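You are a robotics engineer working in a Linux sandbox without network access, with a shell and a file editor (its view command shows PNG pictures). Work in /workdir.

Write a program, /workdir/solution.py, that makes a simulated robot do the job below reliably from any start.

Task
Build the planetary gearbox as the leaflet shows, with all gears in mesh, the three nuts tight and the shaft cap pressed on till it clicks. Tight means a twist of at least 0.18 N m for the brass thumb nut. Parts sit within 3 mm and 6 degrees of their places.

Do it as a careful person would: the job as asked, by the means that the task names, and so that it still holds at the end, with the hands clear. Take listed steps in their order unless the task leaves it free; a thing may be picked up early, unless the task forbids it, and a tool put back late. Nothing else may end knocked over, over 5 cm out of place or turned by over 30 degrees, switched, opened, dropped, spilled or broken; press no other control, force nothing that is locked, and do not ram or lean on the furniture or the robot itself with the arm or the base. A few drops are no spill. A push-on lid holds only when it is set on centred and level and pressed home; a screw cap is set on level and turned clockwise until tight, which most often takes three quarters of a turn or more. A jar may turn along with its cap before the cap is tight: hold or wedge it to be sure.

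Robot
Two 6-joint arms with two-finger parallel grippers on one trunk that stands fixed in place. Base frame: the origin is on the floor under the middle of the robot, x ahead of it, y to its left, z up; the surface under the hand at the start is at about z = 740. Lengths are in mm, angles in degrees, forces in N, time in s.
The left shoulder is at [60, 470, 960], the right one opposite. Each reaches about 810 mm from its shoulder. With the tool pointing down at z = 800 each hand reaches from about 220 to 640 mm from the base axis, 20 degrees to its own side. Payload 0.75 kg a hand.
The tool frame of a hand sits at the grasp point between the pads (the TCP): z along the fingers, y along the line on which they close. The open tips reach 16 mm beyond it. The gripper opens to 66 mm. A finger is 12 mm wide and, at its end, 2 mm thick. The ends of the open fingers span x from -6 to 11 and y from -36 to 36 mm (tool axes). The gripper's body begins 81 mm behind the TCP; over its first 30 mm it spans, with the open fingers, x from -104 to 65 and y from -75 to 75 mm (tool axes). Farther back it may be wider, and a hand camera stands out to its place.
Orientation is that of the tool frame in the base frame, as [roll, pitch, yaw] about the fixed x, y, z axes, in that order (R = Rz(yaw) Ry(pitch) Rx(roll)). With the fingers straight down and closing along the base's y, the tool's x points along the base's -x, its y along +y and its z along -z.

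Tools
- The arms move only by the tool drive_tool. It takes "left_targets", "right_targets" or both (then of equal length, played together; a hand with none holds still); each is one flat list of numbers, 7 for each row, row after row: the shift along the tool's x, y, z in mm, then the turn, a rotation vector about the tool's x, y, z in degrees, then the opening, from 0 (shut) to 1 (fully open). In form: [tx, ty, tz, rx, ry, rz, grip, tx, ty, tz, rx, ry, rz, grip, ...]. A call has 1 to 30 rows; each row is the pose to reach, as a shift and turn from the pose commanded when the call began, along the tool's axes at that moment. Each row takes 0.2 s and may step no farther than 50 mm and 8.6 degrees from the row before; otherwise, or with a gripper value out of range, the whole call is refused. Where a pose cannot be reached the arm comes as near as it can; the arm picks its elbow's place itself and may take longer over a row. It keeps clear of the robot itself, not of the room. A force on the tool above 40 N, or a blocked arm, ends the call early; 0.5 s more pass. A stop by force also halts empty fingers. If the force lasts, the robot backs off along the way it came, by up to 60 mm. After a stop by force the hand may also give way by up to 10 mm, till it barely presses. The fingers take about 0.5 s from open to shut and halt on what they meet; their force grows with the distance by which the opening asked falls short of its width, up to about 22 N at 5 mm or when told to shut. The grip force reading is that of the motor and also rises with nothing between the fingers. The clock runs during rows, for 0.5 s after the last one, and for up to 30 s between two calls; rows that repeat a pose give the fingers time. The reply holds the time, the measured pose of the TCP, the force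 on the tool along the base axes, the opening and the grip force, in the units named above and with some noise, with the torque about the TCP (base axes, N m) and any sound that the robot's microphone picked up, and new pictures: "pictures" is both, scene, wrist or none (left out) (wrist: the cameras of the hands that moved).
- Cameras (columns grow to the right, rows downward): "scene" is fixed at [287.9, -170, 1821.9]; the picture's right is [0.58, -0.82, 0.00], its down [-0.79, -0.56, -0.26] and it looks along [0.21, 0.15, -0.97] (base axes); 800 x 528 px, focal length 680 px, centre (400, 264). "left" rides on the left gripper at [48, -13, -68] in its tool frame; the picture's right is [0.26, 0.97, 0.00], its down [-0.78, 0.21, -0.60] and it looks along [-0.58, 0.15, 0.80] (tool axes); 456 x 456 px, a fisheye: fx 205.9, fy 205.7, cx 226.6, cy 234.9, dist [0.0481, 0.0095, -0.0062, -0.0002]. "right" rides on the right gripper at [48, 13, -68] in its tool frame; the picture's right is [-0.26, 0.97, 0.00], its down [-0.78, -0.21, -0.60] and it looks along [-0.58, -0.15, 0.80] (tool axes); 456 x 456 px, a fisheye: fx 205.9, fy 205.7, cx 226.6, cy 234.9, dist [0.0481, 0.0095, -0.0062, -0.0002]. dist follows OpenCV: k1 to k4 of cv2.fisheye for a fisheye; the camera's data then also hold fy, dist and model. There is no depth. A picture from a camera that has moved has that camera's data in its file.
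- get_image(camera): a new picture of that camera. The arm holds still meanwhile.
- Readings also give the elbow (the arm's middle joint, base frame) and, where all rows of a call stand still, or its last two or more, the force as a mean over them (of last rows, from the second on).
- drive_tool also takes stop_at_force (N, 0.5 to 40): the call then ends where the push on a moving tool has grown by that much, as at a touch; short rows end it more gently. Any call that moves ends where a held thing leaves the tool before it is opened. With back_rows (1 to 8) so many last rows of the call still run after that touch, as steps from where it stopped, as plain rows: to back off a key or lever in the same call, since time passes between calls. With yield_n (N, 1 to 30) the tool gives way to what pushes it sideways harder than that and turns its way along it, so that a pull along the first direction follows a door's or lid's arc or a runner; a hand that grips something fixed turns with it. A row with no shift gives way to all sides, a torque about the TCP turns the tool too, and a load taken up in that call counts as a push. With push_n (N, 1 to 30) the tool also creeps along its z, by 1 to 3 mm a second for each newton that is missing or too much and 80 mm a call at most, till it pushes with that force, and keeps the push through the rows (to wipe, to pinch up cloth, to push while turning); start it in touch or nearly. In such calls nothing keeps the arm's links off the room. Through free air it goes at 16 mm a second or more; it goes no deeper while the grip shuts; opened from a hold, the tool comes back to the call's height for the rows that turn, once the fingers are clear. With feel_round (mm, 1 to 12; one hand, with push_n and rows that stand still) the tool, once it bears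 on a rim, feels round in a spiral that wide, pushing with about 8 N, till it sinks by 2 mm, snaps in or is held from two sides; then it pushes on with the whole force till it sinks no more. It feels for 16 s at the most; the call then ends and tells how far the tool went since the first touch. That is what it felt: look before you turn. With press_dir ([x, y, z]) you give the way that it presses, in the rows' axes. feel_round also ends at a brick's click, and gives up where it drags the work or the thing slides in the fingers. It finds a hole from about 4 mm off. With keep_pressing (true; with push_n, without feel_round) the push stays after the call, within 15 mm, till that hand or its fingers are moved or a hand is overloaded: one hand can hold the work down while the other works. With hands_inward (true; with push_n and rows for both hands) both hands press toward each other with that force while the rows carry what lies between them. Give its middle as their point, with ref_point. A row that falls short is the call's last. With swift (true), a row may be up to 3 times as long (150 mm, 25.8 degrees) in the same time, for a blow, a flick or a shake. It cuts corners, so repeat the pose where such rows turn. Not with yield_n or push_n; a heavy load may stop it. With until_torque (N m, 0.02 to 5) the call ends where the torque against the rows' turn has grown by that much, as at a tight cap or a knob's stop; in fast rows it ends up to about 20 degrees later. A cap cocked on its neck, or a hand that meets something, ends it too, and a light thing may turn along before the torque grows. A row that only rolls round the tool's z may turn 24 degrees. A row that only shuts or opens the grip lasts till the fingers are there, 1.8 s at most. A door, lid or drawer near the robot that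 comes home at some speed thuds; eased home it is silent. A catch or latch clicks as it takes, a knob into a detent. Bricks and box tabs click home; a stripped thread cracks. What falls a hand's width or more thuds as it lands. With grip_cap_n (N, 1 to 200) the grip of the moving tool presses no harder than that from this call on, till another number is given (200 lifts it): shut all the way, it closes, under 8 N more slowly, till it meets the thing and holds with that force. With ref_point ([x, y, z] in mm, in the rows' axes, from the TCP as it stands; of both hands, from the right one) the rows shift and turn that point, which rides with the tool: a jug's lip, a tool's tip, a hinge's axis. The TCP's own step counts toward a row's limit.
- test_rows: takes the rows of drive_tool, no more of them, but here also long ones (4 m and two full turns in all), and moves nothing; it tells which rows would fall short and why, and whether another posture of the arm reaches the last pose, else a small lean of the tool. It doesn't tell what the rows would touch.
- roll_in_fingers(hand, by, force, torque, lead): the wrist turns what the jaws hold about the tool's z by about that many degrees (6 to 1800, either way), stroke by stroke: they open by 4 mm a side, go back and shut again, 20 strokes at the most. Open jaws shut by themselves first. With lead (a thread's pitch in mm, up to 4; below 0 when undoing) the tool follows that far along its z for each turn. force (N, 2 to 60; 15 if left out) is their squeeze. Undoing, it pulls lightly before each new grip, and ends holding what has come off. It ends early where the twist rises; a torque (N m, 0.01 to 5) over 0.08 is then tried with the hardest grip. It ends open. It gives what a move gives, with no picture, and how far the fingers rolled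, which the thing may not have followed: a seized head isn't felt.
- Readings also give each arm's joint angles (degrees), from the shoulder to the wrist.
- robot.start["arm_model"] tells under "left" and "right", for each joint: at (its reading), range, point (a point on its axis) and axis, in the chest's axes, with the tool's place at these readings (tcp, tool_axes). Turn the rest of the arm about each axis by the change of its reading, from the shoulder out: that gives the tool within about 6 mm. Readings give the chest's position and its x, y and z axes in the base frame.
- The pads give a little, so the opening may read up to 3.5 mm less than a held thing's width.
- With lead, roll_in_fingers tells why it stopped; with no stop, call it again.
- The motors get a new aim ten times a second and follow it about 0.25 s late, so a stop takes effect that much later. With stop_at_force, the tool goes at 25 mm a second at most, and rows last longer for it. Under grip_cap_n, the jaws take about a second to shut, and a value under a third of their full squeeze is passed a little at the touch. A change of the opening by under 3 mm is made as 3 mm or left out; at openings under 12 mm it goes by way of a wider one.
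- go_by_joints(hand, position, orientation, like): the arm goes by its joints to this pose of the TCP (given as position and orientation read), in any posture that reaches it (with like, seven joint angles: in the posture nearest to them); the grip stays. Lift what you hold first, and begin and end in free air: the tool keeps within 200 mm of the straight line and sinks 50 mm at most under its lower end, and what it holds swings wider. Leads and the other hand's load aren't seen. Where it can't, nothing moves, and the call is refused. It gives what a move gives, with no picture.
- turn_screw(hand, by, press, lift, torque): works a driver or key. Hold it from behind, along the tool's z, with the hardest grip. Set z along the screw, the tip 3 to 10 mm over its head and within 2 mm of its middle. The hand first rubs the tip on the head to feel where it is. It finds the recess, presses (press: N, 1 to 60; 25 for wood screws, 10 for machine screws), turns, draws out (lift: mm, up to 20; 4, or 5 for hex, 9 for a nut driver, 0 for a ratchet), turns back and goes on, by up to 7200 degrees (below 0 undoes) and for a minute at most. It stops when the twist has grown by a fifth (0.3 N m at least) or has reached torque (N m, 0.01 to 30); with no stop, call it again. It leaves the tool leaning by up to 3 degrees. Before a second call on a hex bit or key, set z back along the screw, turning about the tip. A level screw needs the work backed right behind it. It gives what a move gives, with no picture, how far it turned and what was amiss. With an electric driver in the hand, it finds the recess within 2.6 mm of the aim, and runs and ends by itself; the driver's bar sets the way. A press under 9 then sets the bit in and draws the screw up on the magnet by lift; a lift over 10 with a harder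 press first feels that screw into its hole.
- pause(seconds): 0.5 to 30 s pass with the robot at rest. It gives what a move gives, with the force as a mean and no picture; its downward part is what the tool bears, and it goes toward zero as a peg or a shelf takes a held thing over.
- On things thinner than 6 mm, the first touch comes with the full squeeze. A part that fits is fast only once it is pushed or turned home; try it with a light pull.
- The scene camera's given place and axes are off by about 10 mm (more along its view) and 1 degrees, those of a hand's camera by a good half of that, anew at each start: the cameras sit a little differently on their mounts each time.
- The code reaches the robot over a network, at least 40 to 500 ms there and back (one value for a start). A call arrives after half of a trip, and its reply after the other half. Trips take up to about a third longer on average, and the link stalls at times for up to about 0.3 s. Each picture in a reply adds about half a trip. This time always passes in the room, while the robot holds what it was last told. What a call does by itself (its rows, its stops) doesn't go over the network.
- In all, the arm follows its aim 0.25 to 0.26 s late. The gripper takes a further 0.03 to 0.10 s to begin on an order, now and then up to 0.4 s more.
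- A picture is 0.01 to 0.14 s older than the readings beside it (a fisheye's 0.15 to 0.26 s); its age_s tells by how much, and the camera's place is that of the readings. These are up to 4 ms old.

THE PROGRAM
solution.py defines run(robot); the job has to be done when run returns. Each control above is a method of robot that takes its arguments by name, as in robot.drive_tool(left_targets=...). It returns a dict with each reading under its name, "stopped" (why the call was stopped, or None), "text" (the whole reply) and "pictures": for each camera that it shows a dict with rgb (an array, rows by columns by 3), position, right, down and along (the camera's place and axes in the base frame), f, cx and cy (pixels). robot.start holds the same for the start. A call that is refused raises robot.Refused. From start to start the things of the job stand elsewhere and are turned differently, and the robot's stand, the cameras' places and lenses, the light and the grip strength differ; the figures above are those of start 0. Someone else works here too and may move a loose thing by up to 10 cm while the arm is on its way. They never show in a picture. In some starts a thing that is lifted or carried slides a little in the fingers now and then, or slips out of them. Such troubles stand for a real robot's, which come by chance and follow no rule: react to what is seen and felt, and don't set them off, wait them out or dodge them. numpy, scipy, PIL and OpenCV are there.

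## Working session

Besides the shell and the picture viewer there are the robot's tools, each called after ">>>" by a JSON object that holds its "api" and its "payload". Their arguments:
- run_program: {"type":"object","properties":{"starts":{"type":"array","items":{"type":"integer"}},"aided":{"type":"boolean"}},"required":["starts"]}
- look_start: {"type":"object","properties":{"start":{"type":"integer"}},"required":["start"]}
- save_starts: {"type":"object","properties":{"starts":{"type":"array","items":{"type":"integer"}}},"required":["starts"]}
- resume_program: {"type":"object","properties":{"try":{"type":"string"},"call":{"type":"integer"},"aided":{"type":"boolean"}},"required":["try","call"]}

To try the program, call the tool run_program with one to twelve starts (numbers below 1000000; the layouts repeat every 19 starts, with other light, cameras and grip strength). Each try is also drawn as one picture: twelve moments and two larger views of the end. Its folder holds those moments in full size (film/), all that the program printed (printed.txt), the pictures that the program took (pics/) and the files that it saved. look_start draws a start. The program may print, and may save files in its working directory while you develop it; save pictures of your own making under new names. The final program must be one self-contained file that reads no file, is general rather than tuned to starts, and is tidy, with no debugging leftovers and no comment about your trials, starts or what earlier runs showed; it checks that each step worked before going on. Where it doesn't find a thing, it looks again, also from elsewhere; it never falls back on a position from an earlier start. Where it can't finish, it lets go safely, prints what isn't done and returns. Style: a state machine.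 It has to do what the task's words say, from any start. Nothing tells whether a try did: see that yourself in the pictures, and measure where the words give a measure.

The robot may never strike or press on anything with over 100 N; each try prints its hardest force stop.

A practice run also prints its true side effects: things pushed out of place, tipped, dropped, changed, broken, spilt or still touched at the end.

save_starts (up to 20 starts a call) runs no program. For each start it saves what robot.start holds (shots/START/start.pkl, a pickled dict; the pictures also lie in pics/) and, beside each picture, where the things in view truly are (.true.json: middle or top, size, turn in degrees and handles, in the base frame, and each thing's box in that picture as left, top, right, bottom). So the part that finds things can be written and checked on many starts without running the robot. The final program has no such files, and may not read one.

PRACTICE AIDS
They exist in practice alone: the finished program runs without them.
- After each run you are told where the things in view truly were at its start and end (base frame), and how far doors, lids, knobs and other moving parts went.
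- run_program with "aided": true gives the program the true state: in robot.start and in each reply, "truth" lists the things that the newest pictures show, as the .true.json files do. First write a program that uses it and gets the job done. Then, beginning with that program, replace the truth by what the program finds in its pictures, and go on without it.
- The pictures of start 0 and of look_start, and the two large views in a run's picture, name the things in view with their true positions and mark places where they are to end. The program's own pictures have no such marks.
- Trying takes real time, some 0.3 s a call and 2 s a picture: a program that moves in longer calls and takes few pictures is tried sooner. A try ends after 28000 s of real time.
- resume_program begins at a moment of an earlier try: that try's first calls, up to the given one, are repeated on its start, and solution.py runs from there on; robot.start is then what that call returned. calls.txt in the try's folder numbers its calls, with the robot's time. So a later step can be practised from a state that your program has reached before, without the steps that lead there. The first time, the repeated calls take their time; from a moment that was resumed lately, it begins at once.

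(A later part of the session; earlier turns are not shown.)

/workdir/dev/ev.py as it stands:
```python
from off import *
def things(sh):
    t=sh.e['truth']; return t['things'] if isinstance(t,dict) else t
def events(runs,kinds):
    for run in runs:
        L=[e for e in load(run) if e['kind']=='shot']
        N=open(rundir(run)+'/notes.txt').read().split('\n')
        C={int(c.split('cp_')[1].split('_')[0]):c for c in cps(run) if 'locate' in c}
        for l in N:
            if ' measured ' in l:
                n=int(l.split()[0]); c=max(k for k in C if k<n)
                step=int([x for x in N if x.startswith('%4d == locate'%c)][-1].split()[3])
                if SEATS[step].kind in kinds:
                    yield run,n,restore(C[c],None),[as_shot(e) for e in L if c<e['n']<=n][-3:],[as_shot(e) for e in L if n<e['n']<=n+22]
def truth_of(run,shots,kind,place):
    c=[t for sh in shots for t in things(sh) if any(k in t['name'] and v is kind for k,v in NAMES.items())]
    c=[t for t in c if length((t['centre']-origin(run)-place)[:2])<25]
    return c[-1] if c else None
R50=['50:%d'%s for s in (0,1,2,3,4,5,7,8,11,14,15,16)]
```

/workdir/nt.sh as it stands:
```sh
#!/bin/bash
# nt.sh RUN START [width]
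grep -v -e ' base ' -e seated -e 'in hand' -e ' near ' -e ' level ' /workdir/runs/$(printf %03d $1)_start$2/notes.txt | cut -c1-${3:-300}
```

```bash
cd /workdir && cat src/d_arm.py
```

```text
# --------------------------------------------------------------------------------------
# One arm: its true geometry, its moves and its camera
# --------------------------------------------------------------------------------------
FULL_GAP = 66.0
STILL = np.array([0.015, 0.03, 0.03, 0.08, 0.05, 0.15])
STIFFNESS = np.array([1.4, 4.3, 2.8, 0.45, 1.7, 0.15])
CROSSING_LEVEL, CROSSING_ROOM = 28.0, 13.0
BODY_FRONT, BODY_TOP = 200.0, 890.0
GRIPPER_CORNERS = np.array([(0, -75, -90, 1), (0, 75, -90, 1), (-104, 0, -96, 1), (0, 0, 0, 1)]).T
NO_LOAD = np.zeros((0, 3))
NO_DRUMS = np.zeros((0, 4))


class Trouble(Exception):
    """A move was stopped, or something is not as the step needs it."""


@functools.lru_cache(None)
def gripper_points(gap):
    """Points on the fingers, then on the underside of the gripper's body, in the tool frame."""
    sections = np.array([(-2, 8, 0, 2, 16), (-22, 18, 5, 25, -36), (-27, 28, 6, 31, -50), (-34, 28, 8, 30, -72)], float)
    depths = np.r_[16:-36:-3.5, -36:-73:-6]
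    points = []
    for low, high, inner, outer, z in zip(*(np.interp(-depths, -sections[:, 4], column) for column in sections.T)):
        for x, y in ((low, inner), (low, (inner + outer) / 2), (low, outer), ((low + high) / 2, outer), (high, inner), (high, outer)):
            points += [(x, y + gap / 2, z), (x, -y - gap / 2, z)]
    body = [(x, y, z) for x, z in ((-104, -96), (-92, -90), (-78, -84), (-60, -81), (-45, -81), (-96, -112), (-86, -128))
            for y in (-22, -11, 0, 11, 22)]
    body += [(x, y, -81) for x in (-30, 10) for y in range(-75, 76, 10)]
    body += [(x, y, z) for x, z in ((65, -81), (60, -64), (35, -62)) for y in (-30, -15, 0, 15, 30)]
    return np.array(points, float), np.array(body, float)


def clearance(points, drums):
    """How near the points come to drums (x, y, top, radius) that stand on the table."""
    low, high = points.min(0), points.max(0)
    near = (drums[:, 2] > low[2] - 40) & (np.maximum(low[:2] - drums[:, :2], drums[:, :2] - high[:2]).max(1) < drums[:, 3] + 40)
    if not near.any():
        return 40.0
    drums = drums[near]
    aside = np.hypot(points[:, :1] - drums[:, 0], points[:, 1:2] - drums[:, 1]) - drums[:, 3]
    above = points[:, 2:] - drums[:, 2]
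    return float(np.where((aside > 0) & (above > 0), np.hypot(aside, above), np.maximum(aside, above)).min())


def camera_pose(picture):
    axes = np.array([picture["right"], picture["down"], picture["along"]]).T
    return pose(picture["position"], Rotation.from_matrix(axes).as_matrix())


def shoulder_load(joints):
    """The arm's weight on its shoulder joint, in units of the upper arm's."""
    return np.sin(np.radians(joints[1] + 11)) + 0.85 * np.sin(np.radians(joints[1] + joints[2])) + 0.1


def play_at(joints):
    """How far friction keeps each joint behind its aim."""
    return np.array([0.22, 0.13 + 0.38 * abs(shoulder_load(joints)), 0.55, 0.13, 0.12, 0.26])


def command_for(aim):
    """The pose to command, so that the arm sags to this aim of its joints."""
    return forward(aim - (0, 0.8 * shoulder_load(aim), 0.6, 0, 0.15, 0))


def row_count(first, second):
    """How many rows it takes from one set of joint angles to another."""
    step = twist_between(forward(first), forward(second))
    return max(length(step[:3]) / 8.0, length(step[3:]) / 47.0, abs(second - first).max() / 14.0)


def still_owed(owed, sent, sunk):
    """How far an arm has been sent down without sinking; below 0 while its play is not used up."""
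    return max(owed + sent - sunk, 0.0 if sunk > 1.2 else -np.inf)


def ahead_of(tool):
    """The level direction in which the fingers point."""
    return unit(tool[:3, 2] * (1, 1, 0))


class Hand:
    """Poses are true ones in the frame of the work; joints are as they are read.

    A joint lags behind its aim by its play. slack is the reading less the aim.
    """

    def __init__(self, robot, side):
        self.robot, self.side = robot, side
        self.sign = 1 if side == "left" else -1
        self.given_shoulder = pose((60.0, 470.0 * self.sign, 960.0))
        self.shoulder, self.offsets = self.given_shoulder, np.zeros(6)
        self.slack, self.opening = np.zeros(6), FULL_GAP
        self.reply = self.joints = self.partner = self.fingers = None
        self.read(robot.start)
        picture = robot.start["pictures"][side]
        self.lens = Lens(picture)
        self.given_mount = self.mount = inverse(self.tool) @ camera_pose(picture)
        self.sightings, self.heard = [], ""

    def read(self, reply):
        self.reply = reply
        axes = Rotation.from_euler("xyz", reply[self.side + "_orientation"], degrees=True).as_matrix()
        self.joints = backward(inverse(self.given_shoulder) @ pose(reply[self.side + "_position"], axes))

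    @property
    def aim(self):
        return self.joints - self.slack

    @property
    def tool(self):
        return self.tool_at(self.joints)

    @property
    def gap(self):
        return self.reply[self.side + "_finger_gap"]

    @property
    def lift(self):
        """The upward force on the tool."""
        return self.reply[self.side + "_force"][2]

    @property
    def twist(self):
        """The torque on the tool about the upright."""
        return self.reply[self.side + "_ft_torque"][2]

    @property
    def idle(self):
        """How far the aim can be lowered before the shoulder follows."""
        return max(0.0, -(self.slack + play_at(self.joints))[1] * jacobian(self.joints)[5, 1] - 2)

    @property
    def side_of_wrist(self):
        return np.sign(self.joints[5])

    def tool_at(self, joints):
        return self.shoulder @ forward(joints + self.offsets)

    def joints_for(self, tool):
        joints = backward(inverse(self.shoulder) @ tool) - self.offsets
        joints[..., 5] = wrap(joints[..., 5])
        return joints

    def strain(self, tools):
        """How ill these poses of the tool suit the arm; infinite where it cannot take them."""
        joints = self.joints_for(tools)
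        corners = self.given_shoulder @ inverse(self.shoulder) @ tools @ GRIPPER_CORNERS
        off_body = np.maximum(corners[..., 0, :] - BODY_FRONT, corners[..., 2, :] - BODY_TOP).min(-1)
        room = np.minimum(joint_room(joints), off_body / 2)
        strain = (np.maximum(55 - joints[..., 2], 0) / 16) ** 2 + (np.maximum(28 - joints[..., 4], 0) / 8) ** 2
        strain += (np.maximum(12 - room, 0) / 4.5) ** 2 + (np.maximum(abs(joints[..., 3]) - 50, 0) / 30) ** 2
        strain += (np.maximum(125 - abs(joints[..., 5]), 0) / 60) ** 2
        return np.where(room > 1.5, strain, np.inf)

    def bearing_to(self, place):
        """The heading from the shoulder to a place."""
        return heading(np.asarray(place)[:2] - self.shoulder[:2, 3])

    def from_robot(self, place):
        """A place of the robot's base frame in the frame of the work."""
        return apply(self.shoulder @ inverse(self.given_shoulder), place)

    def within_reach(self, tool, bend=24.0, dip=70.0):
        """The pose, drawn toward the shoulder till the elbow is bent and the upper arm clear of its stop."""
        inward = -toward(self.bearing_to(tool[:3, 3]))
        for _ in range(150):
            joints = self.joints_for(tool)
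            if joints[1] < dip and joints[2] > bend:
                break
            tool = shifted(tool, 3 * inward)
        return tool

    def view_pose(self, place, height, swing=20.0, lean=35.0):
        """A pose above the place with the camera looking down on it, or as near as the arm gets."""
        axes = tool_axes(self.bearing_to(place) - self.sign * swing, lean)
        return self.within_reach(pose((place[0], place[1], height), axes), 28, 63)

    def park_pose(self):
        """Out of the other arm's way, and low enough to pass under what may hang beside the worktop."""
        place = self.from_robot((360, 430 * self.sign, 922))
        return self.view_pose(place, place[2], lean=30)

    # ----- pictures and calibration

    def shot(self, reply=None):
        picture = (reply or self.robot.get_image(camera=self.side))["pictures"][self.side]
        joints = backward(inverse(self.given_shoulder) @ camera_pose(picture) @ inverse(self.given_mount))
        return self.locate(Shot(picture["rgb"], self.lens, joints, self.gap))

    def locate(self, shot):
        shot.locate(self.tool_at(shot.joints) @ self.mount, self.mount)
        return shot

    def learn(self, shot, fit):
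        """Refit shoulder, joint offsets and camera mount to all sightings of the base; return the worst miss."""
        spread = np.linalg.inv(fit.information + 1e-4 * np.eye(6)) + np.diag(np.square([0.1] * 3 + [0.4] * 3))
        self.sightings.append((shot.joints, inverse(shot.camera) @ fit.frame, np.linalg.cholesky(np.linalg.inv(spread)).T))
        finger_weight = np.linalg.cholesky(self.fingers.information + np.diag([2.0] * 3 + [0.01] * 3)).T

        def model(change):
            return (nudged(self.shoulder, change[:6]), self.offsets + np.r_[0, change[6:11]],
                    nudged(self.mount, change[11:]))

        def misses(change):
            shoulder, offsets, mount = model(change)
            seen = [weight @ own_twist(shoulder @ forward(joints + offsets) @ mount @ base, np.eye(4))
                    for joints, base, weight in self.sightings]
            return np.concatenate([miss / np.sqrt(1 + length(miss) / 6) for miss in seen]
                                  + [shoulder[2, :2] / 0.005, [(shoulder[2, 3] + DISC_LEVEL - 960) / 12], offsets / 2.5,
                                     finger_weight @ twist_between(np.eye(4), self.fingers.frame @ inverse(mount))])
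        for _ in range(3):
            now = misses(np.zeros(17))
            slopes = np.array([(misses(0.01 * step) - now) / 0.01 for step in np.eye(17)]).T
            self.shoulder, self.offsets, self.mount = model(-np.linalg.solve(slopes.T @ slopes + 1e-4 * np.eye(17),
                                                                             slopes.T @ now))
        return max(length((self.tool_at(joints) @ self.mount @ base)[:2, 3]) for joints, base, _ in self.sightings)

    # ----- moves

    def send(self, aims, look=False, swift=False):
        """Drive through these aims of the joints. With look, return a picture from the last one."""
        steps, options = [self.aim], {"swift": True} if swift else {}
        rest = 2 if row_count(self.aim, aims[-1]) < 0.5 else 4
        for aim in list(aims) + [aims[-1]] * rest * look:
            count = row_count(steps[-1], aim) / (3 if swift else 1)
            steps += list(np.linspace(steps[-1], aim, int(count) + 2)[1:])
        for first in range(0, len(steps) - 1, 30):
            start, chunk = inverse(command_for(steps[first])), steps[first + 1:first + 31]
            moves = [start @ command_for(aim) for aim in chunk]
            rows = [float(value) for move in moves for value in (*move[:3, 3], *turn_of(move), self.opening / FULL_GAP)]
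            if look and first + 31 >= len(steps):
                options["pictures"] = "wrist"
            reply = self.robot.drive_tool(**{self.side + "_targets": rows}, **options)
            for hand, aim in ((self, chunk[-1]), (self.partner, self.partner.aim)):
                hand.read(reply)
                hand.slack = np.zeros(6) if reply["stopped"] else wrap(hand.joints - aim)
            if "out of reach" in reply["text"]:
                self.slack = np.clip(self.slack, -play_at(self.joints), play_at(self.joints))
            self.heard += " ".join(line for line in reply["text"].split("\n") if line.startswith("heard"))
            if reply["stopped"]:
                raise Trouble(reply["stopped"].split(";")[0])
        return self.shot(self.reply) if look else None

    def move(self, *tools, pace=25.0, look=False):
        """Go through these poses of the tool in free air, with the play of the joints taken up beforehand."""
        path = [self.joints] + [np.clip(self.joints_for(tool), JOINT_LOW, JOINT_HIGH) for tool in tools]
        aims, lead = [], -self.slack
        for here, goal in zip(path, path[1:]):
            lead = np.where(abs(goal - here) > STILL, np.sign(goal - here) * play_at(goal), lead)
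            count = max(row_count(here, goal) * 1.1, length(forward(goal)[:3, 3] - forward(here)[:3, 3]) / pace)
            aims += list(np.linspace(here, goal, int(count) + 2)[1:] + lead)
        shot = self.send(aims, look)
        moved, play = self.joints - path[0], play_at(self.joints)
        nearby = np.where(abs(moved) > 0.6 * play, -np.sign(moved) * play, self.slack)
        self.slack = np.clip(np.where(abs(np.diff(path, axis=0)).sum(0) > 1.5, (self.slack - lead) / 2, nearby), -play, play)
        return shot

    def face_ahead(self):
        """Bring an arm that points outward to the front round what may stand beside the worktop: back, folded, ahead."""
        if self.sign * self.joints[0] > 15:
            back = np.r_[85.0 * self.sign, self.joints[1:]]
            path = [self.joints, back, *(np.array([waist, -50, 135, 0, 95, back[5]]) for waist in (back[0], 0))]
            self.send(np.vstack([np.linspace(first, second, 20)[1:] for first, second in zip(path, path[1:])]))
            self.slack = np.clip(self.slack, -play_at(self.joints), play_at(self.joints))

    def lifted(self, tool, rise):
        return self.within_reach(raised(tool, rise), 19, 72) if rise else tool

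    def is_clear(self, tool, drums, load, slack=0.0):
        placed = apply(tool, np.vstack([*gripper_points(round(self.opening)), load]))
        return placed[:, 2].min() > CROSSING_LEVEL - slack and clearance(placed, drums) > CROSSING_ROOM - slack

    def rise_to_clear(self, tool, drums, load=NO_LOAD):
        """By how much the gripper and its load must be lifted from this pose to be well clear of all drums."""
        return next((rise for rise in range(0, 200, 6) if self.is_clear(self.lifted(tool, rise), drums, load)), 200)

    def travel(self, goal, drums, load=NO_LOAD, look=False):
        """Rise till the gripper and its load clear all drums, cross over and come down to the goal."""
        tools = self.tool, goal
        rises = [self.rise_to_clear(tool, drums, load) for tool in tools]
        for _ in range(40):
            ends = np.clip(self.joints_for(np.array([self.lifted(*end) for end in zip(tools, rises)])), JOINT_LOW, JOINT_HIGH)
            if all(self.is_clear(self.tool_at(joints), drums, load, 3) for joints in np.linspace(*ends, 2 * int(row_count(*ends)) + 3)):
                break
            rises[int(tools[1][2, 3] + rises[1] < tools[0][2, 3] + rises[0])] += 12
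        up, down = ([self.lifted(tool, rise * share) for share in (0, 1 / 3, 2 / 3, 1)] if rise else [tool]
                    for tool, rise in zip(tools, rises))
        return self.move(*up[1:], *down[::-1], pace=40, look=look)

    def peek(self, tool, drums, load=NO_LOAD):
        """A picture from this pose, or from as far above it as is safe."""
        return self.travel(self.lifted(tool, self.rise_to_clear(tool, drums, load)), drums, load, look=True)

    def sweep(self, tools, opening, look=False):
        """Set the fingers, then swing through these poses, of which the first is about the present one."""
        joints = self.joints_for(np.array(tools))
        self.opening = opening
        steps = np.diff(joints, axis=0)
        aims = joints[1:] + 1.1 * play_at(joints.mean(0)) * np.tanh(50 * steps / abs(steps).max(1, keepdims=True))
        return self.send([self.aim, *aims], look, swift=True)

    def steered(self, point, shift, roll=0.0):
        """An aim that shifts a point of the tool: down by the arm, sideways by the wrist, which has little play."""
        axes = self.tool[:3, :3]
        sway = np.radians(np.cross(axes.T, axes @ (point + (0, 0, WRIST_TO_TCP))))
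        tilt = np.linalg.solve(sway[:2, :2].T, shift[:2] - roll * sway[2, :2])
        spin = np.r_[tilt, roll]
        aim = forward(self.aim) @ pose(-WRIST_TO_TCP * UP) @ pose(axes=turn(spin)) @ pose(WRIST_TO_TCP * UP)
        return backward(raised(aim, shift[2] - spin @ sway[:, 2]))

    def glide(self, point, shift, roll=0.0):
        """One small step of a point of the tool."""
        self.send([self.steered(point, shift, roll)])

    def jiggle(self, point, shift, radius, roll, phase):
        """Such a step, with a small circle round its end and a roll to and fro."""
        self.send([self.steered(point, shift + radius * toward(phase + angle), roll * np.sin(np.radians(angle)))
                   for angle in np.arange(60.0, 361.0, 60.0)] + [self.steered(point, shift)])

    def settle(self, point, spot, beyond=0.0):
        """Let a point of the tool down to the spot, and up to so far beyond it till it bears; return how far above the spot it is."""
        owed = -self.idle
        for _ in range(30):
            miss = spot - apply(self.tool, point)
            near = beyond and miss[2] > -2.5
            if miss[2] > beyond - 0.8 or owed > (3 if near else 9):
                break
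            down = float(np.clip(-0.55 * miss[2], 1.6, 5.0))
            self.glide(point, np.r_[0.6 * miss[:2] * (owed < 2), -down])
            above = (apply(self.tool, point) - spot)[2]
            owed = still_owed(owed, down, -miss[2] - above)
            if beyond and not near and above < 2.5:
                owed = min(owed, 1.0)
        return (apply(self.tool, point) - spot)[2]

    def press(self, point, force):
        """Bear straight down with a point of the tool that is in touch."""
        levers = np.degrees(jacobian(self.joints + self.offsets, point)[5]) / 1000
        lead = -force * levers / STIFFNESS
        goal = self.joints + lead + np.sign(lead) * play_at(self.joints) * (abs(lead) > 0.2)
        self.send([(self.aim + goal) / 2, goal, goal])

    def relax(self):
        """Stop pressing."""
        self.send([self.joints - self.slack / 2, self.joints])

    def grip(self, opening, look=False):
        self.opening = float(np.clip(opening, 0, FULL_GAP))
        return self.send([self.aim], look)
```

```bash
cd /workdir && ./nt.sh 060 115 170 | tail -90; cat dev/off.py
```

```text
import sys,pickle,time,glob,os
sys.path.insert(0,'/workdir/dev')
for f in sorted(glob.glob('/workdir/src/[a-z]_*.py'))+['/workdir/dev/harness.py']: exec(compile(open(f).read(),f,'exec'))
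exec(open('/workdir/dev/lib.py').read().split("'exec'))\n",1)[1])
exec(open('/workdir/dev/sv.py').read().split("\n",1)[1])
def rundir(run): return glob.glob('/workdir/runs/%03d_start%s'%(int(run.split(':')[0]),run.split(':')[1]))[0]
def cps(run): return sorted(glob.glob(rundir(run)+'/cp_*'),key=lambda f:int(f.split('cp_')[1].split('_')[0]))
def cp(run,n): return restore(glob.glob(rundir(run)+'/cp_%s*'%(n if isinstance(n,str) else '%d_'%n))[0],None)
def flushnotes():
    print('\n'.join(NOTES)); NOTES.clear()
print=_printgrep: /workdir/runs/048_start115/notes.txt: No such file or directory
```

```bash
cd /workdir && cat nt.sh; ./nt.sh 60 115 170 | tail -70; ls runs/060_start115 | head -80 | tr '\n' ' '
```

```text
#!/bin/bash
# nt.sh RUN START [width]
grep -v -e ' base ' -e seated -e 'in hand' -e ' near ' -e ' level ' /workdir/runs/$(printf %03d $1)_start$2/notes.txt | cut -c1-${3:-300}
 244 == locate 1 left t 527.4
 247   sighted dowel 0.6 [-94.  140.   21.5]
 247   measured [-93.26 139.29  20.04] lean 0.0 yaw 0.0 0.89 85
 247 == take 1 left t 534.9
 247   carry left 4.02  [-15.  31.  34.] lean 33 width 8 [-45.  38.  98.  49.  30.  92.] [-45.  56.  58.  25.  41. 130.]
 252   beside -1.31
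 253   gripped -1.31 6.4
 255 == hover 1 left t 545.7
 256 DROP 0.6 [-40.28  69.24  67.07]
 258 PRINT dowel: dropped on purpose
 258 !! dropped on purpose
 258 == recover 1 left t 549.8
 260 == search 1 left t 552.5
 264   search 0.50@-108,285d 0.35@-39,71d 0.32@-122,283d
 264 == locate 1 left t 566.9
 267   sighted fallen dowel 0.73 [-126.15  315.45   -0.5 ]
 267 PRINT dowel: it has been moved
 267 !! it has been moved
 267 == locate 1 left t 575.2
 271   sighted fallen dowel 0.66 [-128.15  315.45   -0.5 ]
 271   measured [-129.12  318.47   -0.5 ] lean 0.0 yaw 112.97 0.26 36
 271 PRINT dowel: its edges do not show clearly
 271 !! its edges do not show clearly
 271 == search 1 left t 591.6
 275   search 0.40@-126,363f 0.35@-4,151d 0.33@-126,393f
 275 == locate 1 left t 606.6
 278   sighted fallen dowel 0.62 [-128.15  345.45   -0.5 ]
 278   measured [-126.9   347.91   -0.52] lean 0.0 yaw 68.49 0.21 28
 278 PRINT dowel: its edges do not show clearly
 278 !! its edges do not show clearly
 278 == search 1 left t 613.7
 281   search 0.44@-126,363f 0.42@-126,329f 0.39@-124,413f
 281 == survey 1 left t 620.7
 300 cover 0.36@96,-330 0.13@134,-272
 300 ring gear 0.50@174,335
 300 crank 0.47@110,-152 0.18@110,-186
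 300 sun gear 0.47@116,201
 300 planet gear 0.69@-81,309 0.66@-81,383 0.56@-157,149
 300 bearing 0.60@-13,269 0.57@-13,329 0.57@-11,209 0.56@-13,389
 300 cap 0.31@-147,-320
 300 nut 0.64@-87,-150 0.64@-87,-216 0.44@-153,-408 0.23@-163,-522
 300 dowel 0.87@12,129 0.42@-123,357 0.33@352,-358
 300 == choose 1 right t 669.8
 300 == locate 1 right t 669.8
 304   sighted fallen dowel 0.54 [-127.55  331.5    -0.5 ]
 304 PRINT dowel: it has been moved
 304 !! it has been moved
 304 == locate 1 left t 690.8
 307   sighted fallen dowel 0.56 [-125.55  365.5    -0.5 ]
 307 PRINT dowel: it has been moved
 307 !! it has been moved
 307 == locate 1 left t 699.9
 310   sighted fallen dowel 0.46 [-127.55  363.5    -0.5 ]
 310   measured [-127.49  363.17   -0.49] lean 0.0 yaw 110.25 0.21 26
 310 PRINT dowel: its edges do not show clearly
 310 !! its edges do not show clearly
 310 == search 1 left t 708.4
 313   search 0.42@-253,581d 0.41@-125,411f 0.38@-197,561d
 313 == locate 1 left t 715.6
 317 PRINT dowel: stopped in row 3 (left hand): the force on the tool passed its limit at 40 N (the readings are from after the stop)
 317 !! stopped in row 3 (left hand): the force on the tool passed its limit at 40 N (the readings are from after the stop)
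 317 == recover 1 left t 727.6
 319 == locate 1 left t 729.9
 322 PRINT dowel: stopped in row 4 (left hand): the force on the tool passed its limit at 40 N (the readings are from after the stop)
 322 !! stopped in row 4 (left hand): the force on the tool passed its limit at 40 N (the readings are from after the stop)
 322 == recover 1 left t 733.4
 324 == locate 1 left t 735.7
 327 PRINT dowel: stopped in row 3 (left hand): the force on the tool passed its limit at 40 N (the readings are from after the stop)
 327 !! stopped in row 3 (left hand): the force on the tool passed its limit at 40 N (the readings are from after the stop)
 327 == recover 1 left t 739.0
calls.txt cp_100_search.pkl cp_103_locate.pkl cp_117_locate.pkl cp_141_locate.pkl cp_162_locate.pkl cp_182_locate.pkl cp_185_search.pkl cp_188_survey.pkl cp_207_choose.pkl cp_207_locate.pkl cp_222_hover.pkl cp_22_survey.pkl cp_241_check.pkl cp_244_choose.pkl cp_244_locate.pkl cp_255_hover.pkl cp_260_search.pkl cp_264_locate.pkl cp_267_locate.pkl cp_271_search.pkl cp_275_locate.pkl cp_278_search.pkl cp_281_survey.pkl cp_300_choose.pkl cp_300_locate.pkl cp_304_locate.pkl cp_307_locate.pkl cp_310_search.pkl cp_313_locate.pkl cp_319_locate.pkl cp_324_locate.pkl cp_327_end_recover.pkl cp_41_choose.pkl cp_41_locate.pkl cp_55_hover.pkl cp_60_search.pkl cp_64_locate.pkl cp_80_locate.pkl cp_97_locate.pkl film film.png log.pkl notes.txt pics printed.txt solution.py 
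```

```bash
cd /workdir && ./nt.sh 60 125 150 | sed -n '/DROP/,$p' | tail -42; echo; ./nt.sh 60 128 150 | sed -n '/DROP/,$p' | head -42; cat dev/show.py; cat dev/fd.py | head -40
```

```text
 120   sighted fallen dowel 0.61 [-128.39  321.33   -0.5 ]
 120 PRINT dowel: it has been moved
 120 !! it has been moved
 120 == locate 1 left t 276.0
 123   sighted fallen dowel 0.58 [-130.39  317.33   -0.5 ]
 123   measured [-130.14  319.     -0.51] lean 0.0 yaw 111.57 0.25 32
 123 PRINT dowel: its edges do not show clearly
 123 !! its edges do not show clearly
 123 == search 1 left t 284.6
 127   search 0.45@-128,361f 0.34@-128,387f 0.31@-128,335f
 127 == locate 1 left t 301.2
 130   sighted fallen dowel 0.53 [-130.39  341.33   -0.5 ]
 130   measured [-129.86  341.47   -0.51] lean 0.0 yaw 110.29 0.28 40
 130 PRINT dowel: its edges do not show clearly
 130 !! its edges do not show clearly
 130 == search 1 left t 309.0
 133   search 0.47@-128,363f 0.38@-128,413f 0.24@9,575d
 133 == survey 1 left t 316.5
 152 cover 0.34@96,-329 0.12@26,-331
 152 ring gear 0.48@166,352
 152 crank 0.43@108,-151 0.18@108,-185
 152 sun gear 0.48@114,200
 152 planet gear 0.69@-83,310 0.60@-83,384 0.55@-169,138
 152 bearing 0.57@-15,270 0.56@-13,330 0.53@-15,208 0.52@-15,390
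 152 cap 0.43@-249,-275
 152 nut 0.59@-87,-321 0.54@-89,-215 0.53@-89,-259 0.22@-173,-523
 152 dowel 0.53@-93,138 0.37@-123,358 0.37@-125,412
 152 == choose 1 right t 366.2
 152 == locate 1 right t 366.2
 157   sighted dowel 0.6 [-95.82 140.18  21.5 ]
 157   measured [-95.18 140.01  19.7 ] lean 0.0 yaw -0.0 0.99 95
 157 == take 1 left t 394.7
 157   carry left 4.68  [-18.  31.  34.] lean 28 width 8 [-42.  27. 117.  52.  28.  79.] [-42.  38.  91.  30.  29. 125.]
 162   beside 0.14
 163   gripped 0.14 6.7
 165 == hover 1 left t 405.9
 168 == insert 1 left t 411.3
 185   lowered to 1.2 owed 3.2: 13.9(-0.3 1.8) 12.9(1.1 0.0) 13.1(0.8 0.0) 13.0(1.2 1.4) 13.4(0.3 1.0) 13.2(0.3 1.1) 12.1(0.2 -0.7) 11.0(0.2 -1.2) 9.2
 187 == check 1 left t 431.2
 190   result [ 0.3   0.14 -0.31] lean 0.0 yaw -25.07 0.96 92
 190 == advance 1 left t 436.8
 190 == choose 2 left t 436.8

  58 DROP 0.6 [13.7  61.5  76.72]
  60 PRINT dowel: dropped on purpose
  60 !! dropped on purpose
  60 == recover 0 left t 177.2
  62 == search 0 left t 179.9
  65   search 0.37@-112,284d 0.31@14,64d 0.26@-76,24d
  65 == locate 0 left t 186.8
  69   sighted fallen dowel 0.64 [-130.5   316.11   -0.5 ]
  69 PRINT dowel: it has been moved
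  69 !! it has been moved
  69 == locate 0 left t 203.5
  73   sighted fallen dowel 0.74 [-130.5   316.11   -0.5 ]
  73   measured [-130.52  319.     -0.49] lean 0.0 yaw 109.82 0.26 30
  73 PRINT dowel: its edges do not show clearly
  73 !! its edges do not show clearly
  73 == search 0 left t 222.0
  76   search 0.39@-128,360f 0.37@-128,386f 0.30@-98,144d
  76 == locate 0 left t 229.8
  79   sighted fallen dowel 0.72 [-130.5   344.11   -0.5 ]
  79   measured [-130.2   344.53   -0.5 ] lean 0.0 yaw 111.42 0.22 31
  79 PRINT dowel: its edges do not show clearly
  79 !! its edges do not show clearly
  79 == search 0 left t 239.1
  82   search 0.41@-128,358f 0.40@-128,414f 0.31@-98,144d
  82 == survey 0 left t 247.1
 101 cover 0.33@96,-328 0.12@26,-330
 101 ring gear 0.48@166,322
 101 crank 0.44@110,-150 0.17@110,-186
 101 sun gear 0.47@114,200
 101 planet gear 0.64@-146,98 0.63@-86,386 0.56@-146,178
 101 bearing 0.63@-16,270 0.61@-16,330 0.59@-16,210 0.57@-16,390
 101 cap 0.64@-46,-366
 101 nut 0.70@-62,-314 0.64@-92,-254 0.54@-154,-252 0.21@-120,316
 101 dowel 0.52@-94,140 0.47@-128,412 0.38@154,40 0.37@-126,360
 101 == choose 0 right t 298.9
 101 == locate 0 right t 298.9
 105   sighted dowel 0.55 [156.   42.   21.5]
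 105   measured [156.86  41.97  18.64] lean 0.0 yaw 0.0 0.99 78
 105 == take 0 left t 319.2
 105   carry left 5.36  [36.  0. 34.] lean 41 width 8 [ -25.   61.   54.  -15.   26. -157.] [-24.  55.  64. -48.  52. -88.]
 111   beside -0.31
 112   gripped -0.31 6.8
# show.py run:start cols scale crop(0=full) n1 n2 n3-n4 ...
from lib import *
a=sys.argv; L=[e for e in load(a[1]) if e['kind']=='shot']; ims=[]
for t in a[5:]:
    lo,hi=(map(int,t.split('-')) if '-' in t else (int(t),int(t)))
    for e in L:
        if lo<=e['n']<=hi:
            s=as_shot(e); h=int(a[4])
            ims.append(draw(s,[] if os.environ.get('RAW') else e['marks'],float(a[3]),(apply(s.tool,[3,0,10.]),h) if h else None,text=e['n']))
mont(ims,'/workdir/v/a.png',int(a[2]),1)
from ev import *
CASES=[('59:115',67),('59:118',66),('59:119',68),('59:120',66)]
def case(run,last):
    S=[e for e in load(run) if e['kind']=='shot'][-6:]
    sh=[as_shot(e) for e in S]
    t=[t for t in things(sh[-1]) if 'dowel' in t['name'] and t.get('tilt',0)>30][0]
    job=cp(run,last); return job,sh,np.array(t['centre'])-origin(run),t
if __name__=='__main__':
  for run,last in CASES:
    job,sh,at,t=case(run,last)
    print(run,at,t['yaw'],[ (sample(s.tint,s.pixels(at+2*UP)[None])[0]).round(2).tolist() for s in sh if s.sees(at[None])[0]])
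    part=job.part; part.frame=pose(at+np.array([15,10,15]))
    for kind in (DOWEL,FALLEN):
        part.kind=kind
        for name,shots,reach in (('search',sh[:3],220),('locate',sh[3:],130)):
            f=job.work.look_for(part,shots,reach)
            print('  ',kind.name,name,*['%.2f@%d,%d/%d'%(s,*(fr[:3,3]-at)[:2],yaw_of(fr)) for s,fr in f[:4]])
    fit=measure(FALLEN,sh[3:],f[0][1],job.work.solids(part)); print('   fit',fit.frame[:3,3]-at,yaw_of(fit.frame),lean_of(fit.frame),fit.share,fit.count)
```

```bash
cd /workdir && cat src/c_parts.py
```

```text
# --------------------------------------------------------------------------------------
# The kit. The base's frame lies in the middle of the top of its disc, x toward a socket.
# --------------------------------------------------------------------------------------
ORIGIN = np.zeros(3)
DISC_LEVEL = 756.5
BOARD, TABLE = -8.5, -16.5
DISC_RADIUS = 87.1
SOCKET_TOP, POST_TOP, STUD_TOP, LEDGE_TOP, POCKET_TOP = 12.9, 33.2, 53.1, 11.0, 9.3
SOCKETS = 36.0 * toward(np.array([0.0, 120.0, 240.0]))
POSTS = 75.1 * toward(np.array([60.0, 180.0, 300.0]))


def base_shape(outline=True, sockets=(0, 1, 2), pocket=True, ledges=True, posts=True):
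    shape = Shape().bulge(ORIGIN, DISC_RADIUS).bulge(SOCKETS + 15 * UP, 8).bulge(POCKET_TOP * UP, 15)
    shape.bulge(POSTS + POST_TOP * UP, 8).bulge(POSTS + STUD_TOP * UP, 3).bulge(0.83 * POSTS + 15 * UP, 10)
    if outline:
        shape.rim(np.zeros(3), DISC_RADIUS, -1, drop=-BOARD)
    for index, socket in enumerate(SOCKETS + SOCKET_TOP * UP):
        shape.solid(socket, 7.5, SOCKET_TOP)
        if index in sockets:
            shape.rim(socket, 4.1, -1).rim(socket, 7.8, 1, spacing=2.5)
    if pocket:
        shape.rim(POCKET_TOP * UP, 14.6, 1, spacing=3).rim(POCKET_TOP * UP, 11.8, -1, spacing=3)
    for post in POSTS:
        shape.solid(post + POST_TOP * UP, 7.8, POST_TOP).solid(post + STUD_TOP * UP, 3.0, STUD_TOP)
        if posts:
            shape.wall(post + POST_TOP * UP, 7.8, POST_TOP - LEDGE_TOP, -1)
            shape.rim(post + POST_TOP * UP, 7.8, 0, spacing=2).rim(post + STUD_TOP * UP, 2.3, 1, "white")
        if ledges:
            out, aside = unit(post), np.cross(UP, unit(post))
            front = 55.5 * out + LEDGE_TOP * UP
            shape.line(front - 6 * aside, front + 6 * aside, -out, 1)
    return shape


def find_disc(shot, level):
    """The middle of the dark disc as a picture of a roughly known camera shows it, or None."""
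    grid = level_grid(shot.on_level(shot.lens.centre, level), 400, 4.0)
    pixels = shot.pixels(grid)
    valid = np.float32((sample(shot.free, pixels) > 3) & (np.linalg.norm(grid - shot.eye, axis=-1) < 600))
    shade = np.log(sample(cv2.GaussianBlur(shot.plane("light"), (0, 0), 1.0), pixels) + 15) * valid
    offsets = level_grid(np.zeros(3), 128, 4.0)
    apart = np.linalg.norm(offsets, axis=-1)
    sector = (np.arctan2(offsets[..., 1], offsets[..., 0]) % (2 * np.pi) * 8 / (2 * np.pi)).astype(int)

    def mean(area):
        kernel = np.float32(area) / area.sum()
        seen = cv2.filter2D(valid, -1, kernel, borderType=cv2.BORDER_CONSTANT)
        total = cv2.filter2D(shade, -1, kernel, borderType=cv2.BORDER_CONSTANT)
        return np.where(seen > 0.4, total / np.maximum(seen, 0.1), np.nan)
    best = 0.25, None, None
    for scale in (0.88, 1.0, 1.14):
        radius = scale * DISC_RADIUS
        steps = np.array([mean((sector == k) & (apart > radius + 3) & (apart < radius + 22))
                          - mean((sector == k) & (apart < radius - 3) & (apart > radius - 30)) for k in range(8)])
        score = np.sort(np.where(np.isnan(steps), 0.1, steps), axis=0)[:5].mean(0)
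        if score.max() > best[0]:
            best = score.max(), grid[np.unravel_index(score.argmax(), score.shape)], scale
    return None if best[1] is None else shot.eye + (best[1] - shot.eye) / best[2]


def find_base(shot, level):
    """The base's pose in a picture of a roughly known camera, or None."""
    middle = find_disc(shot, level)
    if middle is None:
        return None
    outline, details, angles, fits = base_shape(True, (), False, False, False), base_shape(False), np.arange(-60, 60, 3.0), []
    for tilt in (ORIGIN, *4.5 * toward(np.arange(0.0, 360.0, 60.0))):
        disc = fit_shape([shot], outline, pose(middle, turn(tilt)), (0.3, 0.3, 0.01, 30, 30, 30), (10, 8, 5, 3, 2)).frame
        best = angles[np.argmax([edge_strength(shot, details, spun(disc, angle)) for angle in angles])]
        fits.append(fit_shape([shot], BASE_SHAPE, spun(disc, best), (4, 4, 4, 30, 30, 30), (4, 3, 2.5, 2, 1.5, 1.5)))
        if fits[-1].share > 0.72:
            break
    fit = best_of(fits)
    return fit if fit.share > 0.45 and fit.count > 100 else None


def add_teeth(shape, count, flank, hue, inward=False):
    """The flanks (radius, half thickness) of the teeth on a top face; one tooth points along x."""
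    flank = np.array(flank, float)
    for angle in np.arange(count) * 360.0 / count:
        out, aside = toward(angle), toward(angle + 90)
        for side in (-1, 1):
            corners = flank[:, :1] * out + side * flank[:, 1:] * aside
            shape.add((corners[1:] + corners[:-1]) / 2, unit(np.diff(corners, axis=0)), side * aside, 1, hue)
        if not inward:
            gap = toward(angle + 180 / count)
            shape.add(np.array([GEAR_ROOT * gap]), np.cross(UP, gap), gap, 1, hue)
    return shape


GEAR_ROOT = 15.6
GEAR_FLANK = ((16.4, 1.65), (17.6, 1.5), (18.6, 1.15), (19.6, 0.65))
RING_FLANK = ((52.6, 0.7), (54.0, 1.25), (55.4, 1.9))
CRANK_ARM = 40.0
DOWEL_TOPS = {end: pose(15 * toward(end) - 4 * UP, about_z(end) @ about_y(90)) for end in (0, 180)}


def dowel_shape():
    return Shape().rim(ORIGIN, 3.1, 1, "steel", spacing=0.6).solid(ORIGIN, 4.0, 30).bulge(ORIGIN, 4.0)


def fallen_shape():
    """A dowel that lies along x. Either end can become its top, and its sheen makes it look thinner than it is."""
    rod = Shape().rim(-0.5 * UP, 2.4, 1, "steel", drop=29).wall(-0.5 * UP, 2.8, 29, 1, "steel")
    return LaidShape(rod, DOWEL_TOPS[0]).bulge([(along, 0, 0) for along in (-11, -5.5, 0, 5.5, 11)], 4.0)


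def bearing_shape():
    seal = -0.9 * UP
    shape = Shape().rim(seal, 9.5, 1, "blue").rim(seal, 6.0, -1, "blue")
    return shape.rim(seal, 9.5, -1).rim(seal, 6.0, 1).solid(seal, 11.0, 6).bulge(ORIGIN, 11.0)


def planet_shape():
    shape = add_teeth(Shape(), 18, GEAR_FLANK, "teal").rim(ORIGIN, 4.2, -1, "teal")
    return shape.solid(ORIGIN, 17.0, 14).bulge(ORIGIN, 20.0)


def sun_shape():
    shape = add_teeth(Shape(), 18, GEAR_FLANK, "yellow").solid(ORIGIN, 17.0, 14).solid(31 * UP, 7.0, 31)
    shape.rim(39 * UP, 3.1, 1, "steel", spacing=0.8).solid(39 * UP, 4.0, 8)
    return shape.bulge(ORIGIN, 20.0).bulge(31 * UP, 7.0).bulge(39 * UP, 4.0)


def ring_shape():
    shape = add_teeth(Shape(), 54, RING_FLANK, "red", True).rim(ORIGIN, 64.0, 1, "red", drop=14)
    for middle in 58.2 * toward(np.arange(0.0, 360.0, 7.5)):
        shape.solid(middle, 5.6, 14).bulge(middle, 6.0)
    return shape


def cover_shape():
    shape = Shape().rim(ORIGIN, 7.6, -1, "white")
    for angle in (0.0, 120.0, 240.0):
        out, aside = toward(angle), toward(angle + 90)
        shape.rim(ORIGIN, 17.0, 1, "white", arc=(angle + 34, angle + 86))
        shape.rim(75 * out, 11.0, 1, "white", arc=(angle - 125, angle + 125)).rim(75 * out, 4.3, -1, "white")
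        for along, radius in ((0, 17.0), (22, 8.0), (31, 8.0), (40, 8.0), (49, 8.0), (58, 8.0), (75, 11.0)):
            shape.solid(along * out, radius, 10).bulge(along * out, radius)
        for side in (-1, 1):
            shape.line(18 * out + side * 8 * aside, 63 * out + side * 8 * aside, side * aside, 1, "white", spacing=2.5)
    return shape


def nut_shape():
    shape = Shape().rim(ORIGIN, 13.0, 0, "yellow", drop=8.7).rim(ORIGIN, 3.35, -1, spacing=0.8)
    return shape.solid(ORIGIN, 13.0, 9).bulge(ORIGIN, 13.0)


def crank_shape():
    shape = Shape().rim(ORIGIN, 13.15, 1, "green", drop=6, arc=(35, 325))
    for angle in np.arange(0.0, 360.0, 60.0):
        out, aside = toward(angle), toward(angle + 90)
        shape.line(6.1 * out - 2.4 * aside, 6.1 * out + 2.4 * aside, out, -1, "green", spacing=1.1)
    for side in (-1, 1):
        shape.line((15, 6.9 * side, 0), (31, 6.9 * side, 0), (0, side, 0), 1, "green", drop=6)
    for along, radius in ((0, 13.0), (18, 7.0), (28, 7.0)):
        shape.solid((along, 0, 0), radius, 8).bulge((along, 0, 0), radius)
    handle = np.array([CRANK_ARM, 0.0, 24.0])
    return shape.rim(handle, 7.5, -1, drop=22.6).wall(handle, 7.5, 20, -1).solid(handle, 7.5, 24).bulge(handle, 7.5)


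def cap_shape():
    shape = Shape().rim(ORIGIN, 9.2, 1, "red", drop=14, spacing=1.0).wall(ORIGIN, 9.2, 14, 1, "red")
    return shape.rim(-15 * UP, 4.2, -1, spacing=0.8).solid(ORIGIN, 9.2, 15).bulge(ORIGIN, 9.5)


CORNER = np.array([-2.0, 0.0, 16.0])
LEANS = (22, 28, 33, 37, 41, 44, 47, 50)
ALL_ROUND = np.arange(0.0, 360.0, 5.0)


class Hold:
    """The tool's pose in the frame of a part, with the corner of the fingers a little beyond a point of it.

    wobble is what it costs to seat the part in a hold that lets it pivot.
    """

    def __init__(self, point, azimuth, lean, width, cost=0.0, beyond=1.0, wobble=0.0):
        self.point, self.azimuth, self.lean, self.width = np.array(point, float), azimuth, lean, width
        self.cost, self.wobble = cost, wobble
        axes = tool_axes(azimuth, lean)
        self.tool = pose(self.point + beyond * toward(azimuth) - axes @ CORNER, axes)


def holds(point, width, azimuths=ALL_ROUND, leans=LEANS, cost=lambda azimuth: 0.0, **options):
    return [Hold(point, azimuth, lean, width, cost(azimuth), **options) for azimuth in azimuths for lean in leans]


class Kind:
    """A sort of part: how far it reaches below its frame, and after what turn it looks the same (0: any)."""

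    def __init__(self, name, shape, depth, period, ways):
        self.name, self.shape, self.depth, self.period, self.holds = name, shape, depth, period, ways
        self.tools = np.array([hold.tool for hold in ways])
        bulk = np.array(shape.bulk)
        self.radius = float((np.hypot(bulk[:, 0], bulk[:, 1]) + bulk[:, 3]).max())
        self.outline = np.vstack([(x, y, level) + radius * toward(ALL_ROUND[::9])
                                  for x, y, top, radius in bulk for level in (top, -depth)])


BASE_SHAPE = base_shape()
DOWEL = Kind("dowel", dowel_shape(), 30, 0, holds(-14 * UP, 8))
FALLEN = Kind("fallen dowel", fallen_shape(), 8, 180, holds(-0.5 * UP, 8, (0, 180), (-41, -44, -47), beyond=-1.0)
              + holds(-6.8 * UP, 30, (90, 270), (22, 37), beyond=-2.0, wobble=np.inf)
              + [Hold((along, 0, -6.8), end + askew, lean, 8, abs(along) / 5 + (askew / 12) ** 2, -2.0, np.inf)
                 for along in (-11, 0, 11) for end in (0, 180) for askew in (-30, -15, 0, 15, 30) for lean in (11, 24, 37)])
BEARING = Kind("bearing", bearing_shape(), 7, 0, holds(-2.7 * UP, 22))
SUN = Kind("sun gear", sun_shape(), 22, 20, holds(5 * UP, 14))
PLANET = Kind("planet gear", planet_shape(), 14, 20, holds(-9 * UP, 39.5, cost=lambda azimuth: abs(wrap(azimuth, 20)) / 8))
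RING = Kind("ring gear", ring_shape(), 14, 360 / 54, [hold for angle in np.arange(0.5, 54) * 360 / 54
                                                      for hold in holds(58.2 * toward(angle) - 7 * UP, 12, (angle - 90, angle + 90))])
COVER = Kind("cover", cover_shape(), 10, 120, [hold for angle in (0.0, 120.0, 240.0)
                                               for hold in holds(32 * toward(angle) - 6 * UP, 16, (angle, angle + 180))])
NUT = Kind("nut", nut_shape(), 14, 0, holds(-6.5 * UP, 26))
CRANK = Kind("crank", crank_shape(), 8.5, 360, holds(-5.5 * UP, 26, ALL_ROUND[abs(wrap(ALL_ROUND, 180)) < 42])
             + holds((CRANK_ARM, 0, 12), 14, cost=lambda azimuth: 1.5, wobble=28.0))
CAP = Kind("cap", cap_shape(), 15, 0, holds(-6 * UP, 19) + holds(-11 * UP, 19, leans=(75, 90, 105), beyond=4.0))


class Seat:
    """A place for a part: the height of its frame there, and the rises above that at which it
    meets the rim, has gone in far enough to find its own way, and is let go."""

    def __init__(self, kind, place, top, rim, entered, free, roll=2.5):
        self.kind, self.place, self.top, self.rim, self.entered, self.free, self.roll = kind, place, top, rim, entered, free, roll
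        self.period = 60 if kind is CRANK else kind.period


SEATS = ([Seat(DOWEL, socket, 31.8, 12.0, 7.0, 2.0) for socket in SOCKETS]
         + [Seat(BEARING, ORIGIN, 12.0, 4.3, 3.2, 1.8)] + [Seat(BEARING, socket, 20.8, 18.3, 9.0, 3.0) for socket in SOCKETS]
         + [Seat(SUN, ORIGIN, 27.2, 6.0, 3.3, 1.5)] + [Seat(PLANET, socket, 27.0, 14.0, 6.8, 2.5) for socket in SOCKETS]
         + [Seat(RING, ORIGIN, 26.0, 15.0, 6.0, 2.5, 0.6), Seat(COVER, ORIGIN, 43.2, 20.0, 4.5, 1.5, 0.6)]
         + [Seat(NUT, post, 63.3, 3.9, 1.25, 0.2) for post in POSTS]
         + [Seat(CRANK, ORIGIN, 55.0, 19.5, 5.0, 1.5), Seat(CAP, ORIGIN, 73.0, 8.0, 3.5, 0.3)])


class Part:
    def __init__(self, kind, frame):
        self.kind, self.frame, self.seat = kind, frame, None
        self.failed_grips, self.carried = [], False

    @property
    def sort(self):
        """The kind of the seats that it is for."""
        return DOWEL if self.kind is FALLEN else self.kind

    @property
    def place(self):
        return self.frame[:3, 3]

    @property
    def middle(self):
        return apply(self.frame, -self.kind.depth / 2 * UP)

    @property
    def drums(self):
        if lean_of(self.frame) < 55:
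            return placed_bulk(self.kind.shape, self.frame)
        along = apply(self.frame, np.linspace(-0.25, -0.75, 4)[:, None] * self.kind.depth * UP)
        return np.c_[along + self.kind.radius * UP, np.full(4, self.kind.radius)]


def placed_bulk(shape, frame):
    """The drums (x, y, top, radius) that a placed shape fills."""
    bulk = np.array(shape.bulk)
    middles = apply(frame, bulk[:, :3])
    return np.c_[middles[:, :2], middles[:, 2] + bulk[:, 3] * np.sin(np.radians(lean_of(frame))), bulk[:, 3]]


def placed_solids(shape, frame):
    """The drums (x, y, low, high, radius) with which a placed shape hides what lies behind it."""
    return [(*apply(frame, (x, y, high))[:2], frame[2, 3] + low, frame[2, 3] + high, radius)
            for x, y, low, high, radius in shape.solids]
```

```bash
cd /workdir/dev && python3 show.py 60:128 3 1.0 0 66-69 73 79 && grep -n "measured" ../runs/060_start*/notes.txt | grep -e '-0.5 *\]' -e '-0.4[0-9]*\]' -e '-0.5[0-9]*\]' -e ' 8\.' -e ' 7\.9' | cut -c1-140 | head -50
```

```text
../runs/060_start114/notes.txt:110: 156   measured [-75.92 168.13  -0.55] lean 0.0 yaw 52.39 0.63 71
../runs/060_start115/notes.txt:48:  67   measured [  5.75 135.04  -0.53] lean 0.0 yaw 139.83 0.56 69
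../runs/060_start115/notes.txt:61:  83   measured [  6.87 134.61  -0.56] lean 0.0 yaw 139.01 0.47 53
../runs/060_start115/notes.txt:74: 100   measured [  5.59 135.21  -0.5 ] lean 0.0 yaw 140.36 0.44 51
../runs/060_start115/notes.txt:81: 107   measured [  6.02 134.67  -0.45] lean 0.0 yaw 139.73 0.6 87
../runs/060_start115/notes.txt:93: 122   measured [ 13.79 130.3   -0.58] lean 0.0 yaw 161.77 0.56 70
../runs/060_start115/notes.txt:119: 167   measured [ 14.32 130.2   -0.48] lean 0.0 yaw 161.6 0.61 71
../runs/060_start115/notes.txt:132: 185   measured [ 13.14 130.68  -0.48] lean 0.0 yaw 161.35 0.53 64
../runs/060_start115/notes.txt:196: 271   measured [-129.12  318.47   -0.5 ] lean 0.0 yaw 112.97 0.26 36
../runs/060_start115/notes.txt:203: 278   measured [-126.9   347.91   -0.52] lean 0.0 yaw 68.49 0.21 28
../runs/060_start115/notes.txt:229: 310   measured [-127.49  363.17   -0.49] lean 0.0 yaw 110.25 0.21 26
../runs/060_start118/notes.txt:48:  66   measured [20.18 26.36  8.08] lean 0.0 yaw 73.27 0.48 59
../runs/060_start118/notes.txt:55:  72   measured [20.22 26.46  8.13] lean 0.0 yaw 72.91 0.54 65
../runs/060_start118/notes.txt:117: 158   measured [-59.42 119.34  -0.53] lean 0.0 yaw 172.86 0.81 101
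../runs/060_start120/notes.txt:54:  78   measured [-131.03  319.34   -0.5 ] lean 0.0 yaw 114.66 0.28 39
../runs/060_start120/notes.txt:103: 138   measured [  6.55 112.15  -0.57] lean 0.0 yaw 91.26 0.65 84
../runs/060_start125/notes.txt:94: 123   measured [-130.14  319.     -0.51] lean 0.0 yaw 111.57 0.25 32
../runs/060_start125/notes.txt:101: 130   measured [-129.86  341.47   -0.51] lean 0.0 yaw 110.29 0.28 40
../runs/060_start128/notes.txt:52:  73   measured [-130.52  319.     -0.49] lean 0.0 yaw 109.82 0.26 30
../runs/060_start128/notes.txt:59:  79   measured [-130.2   344.53   -0.5 ] lean 0.0 yaw 111.42 0.22 31
```

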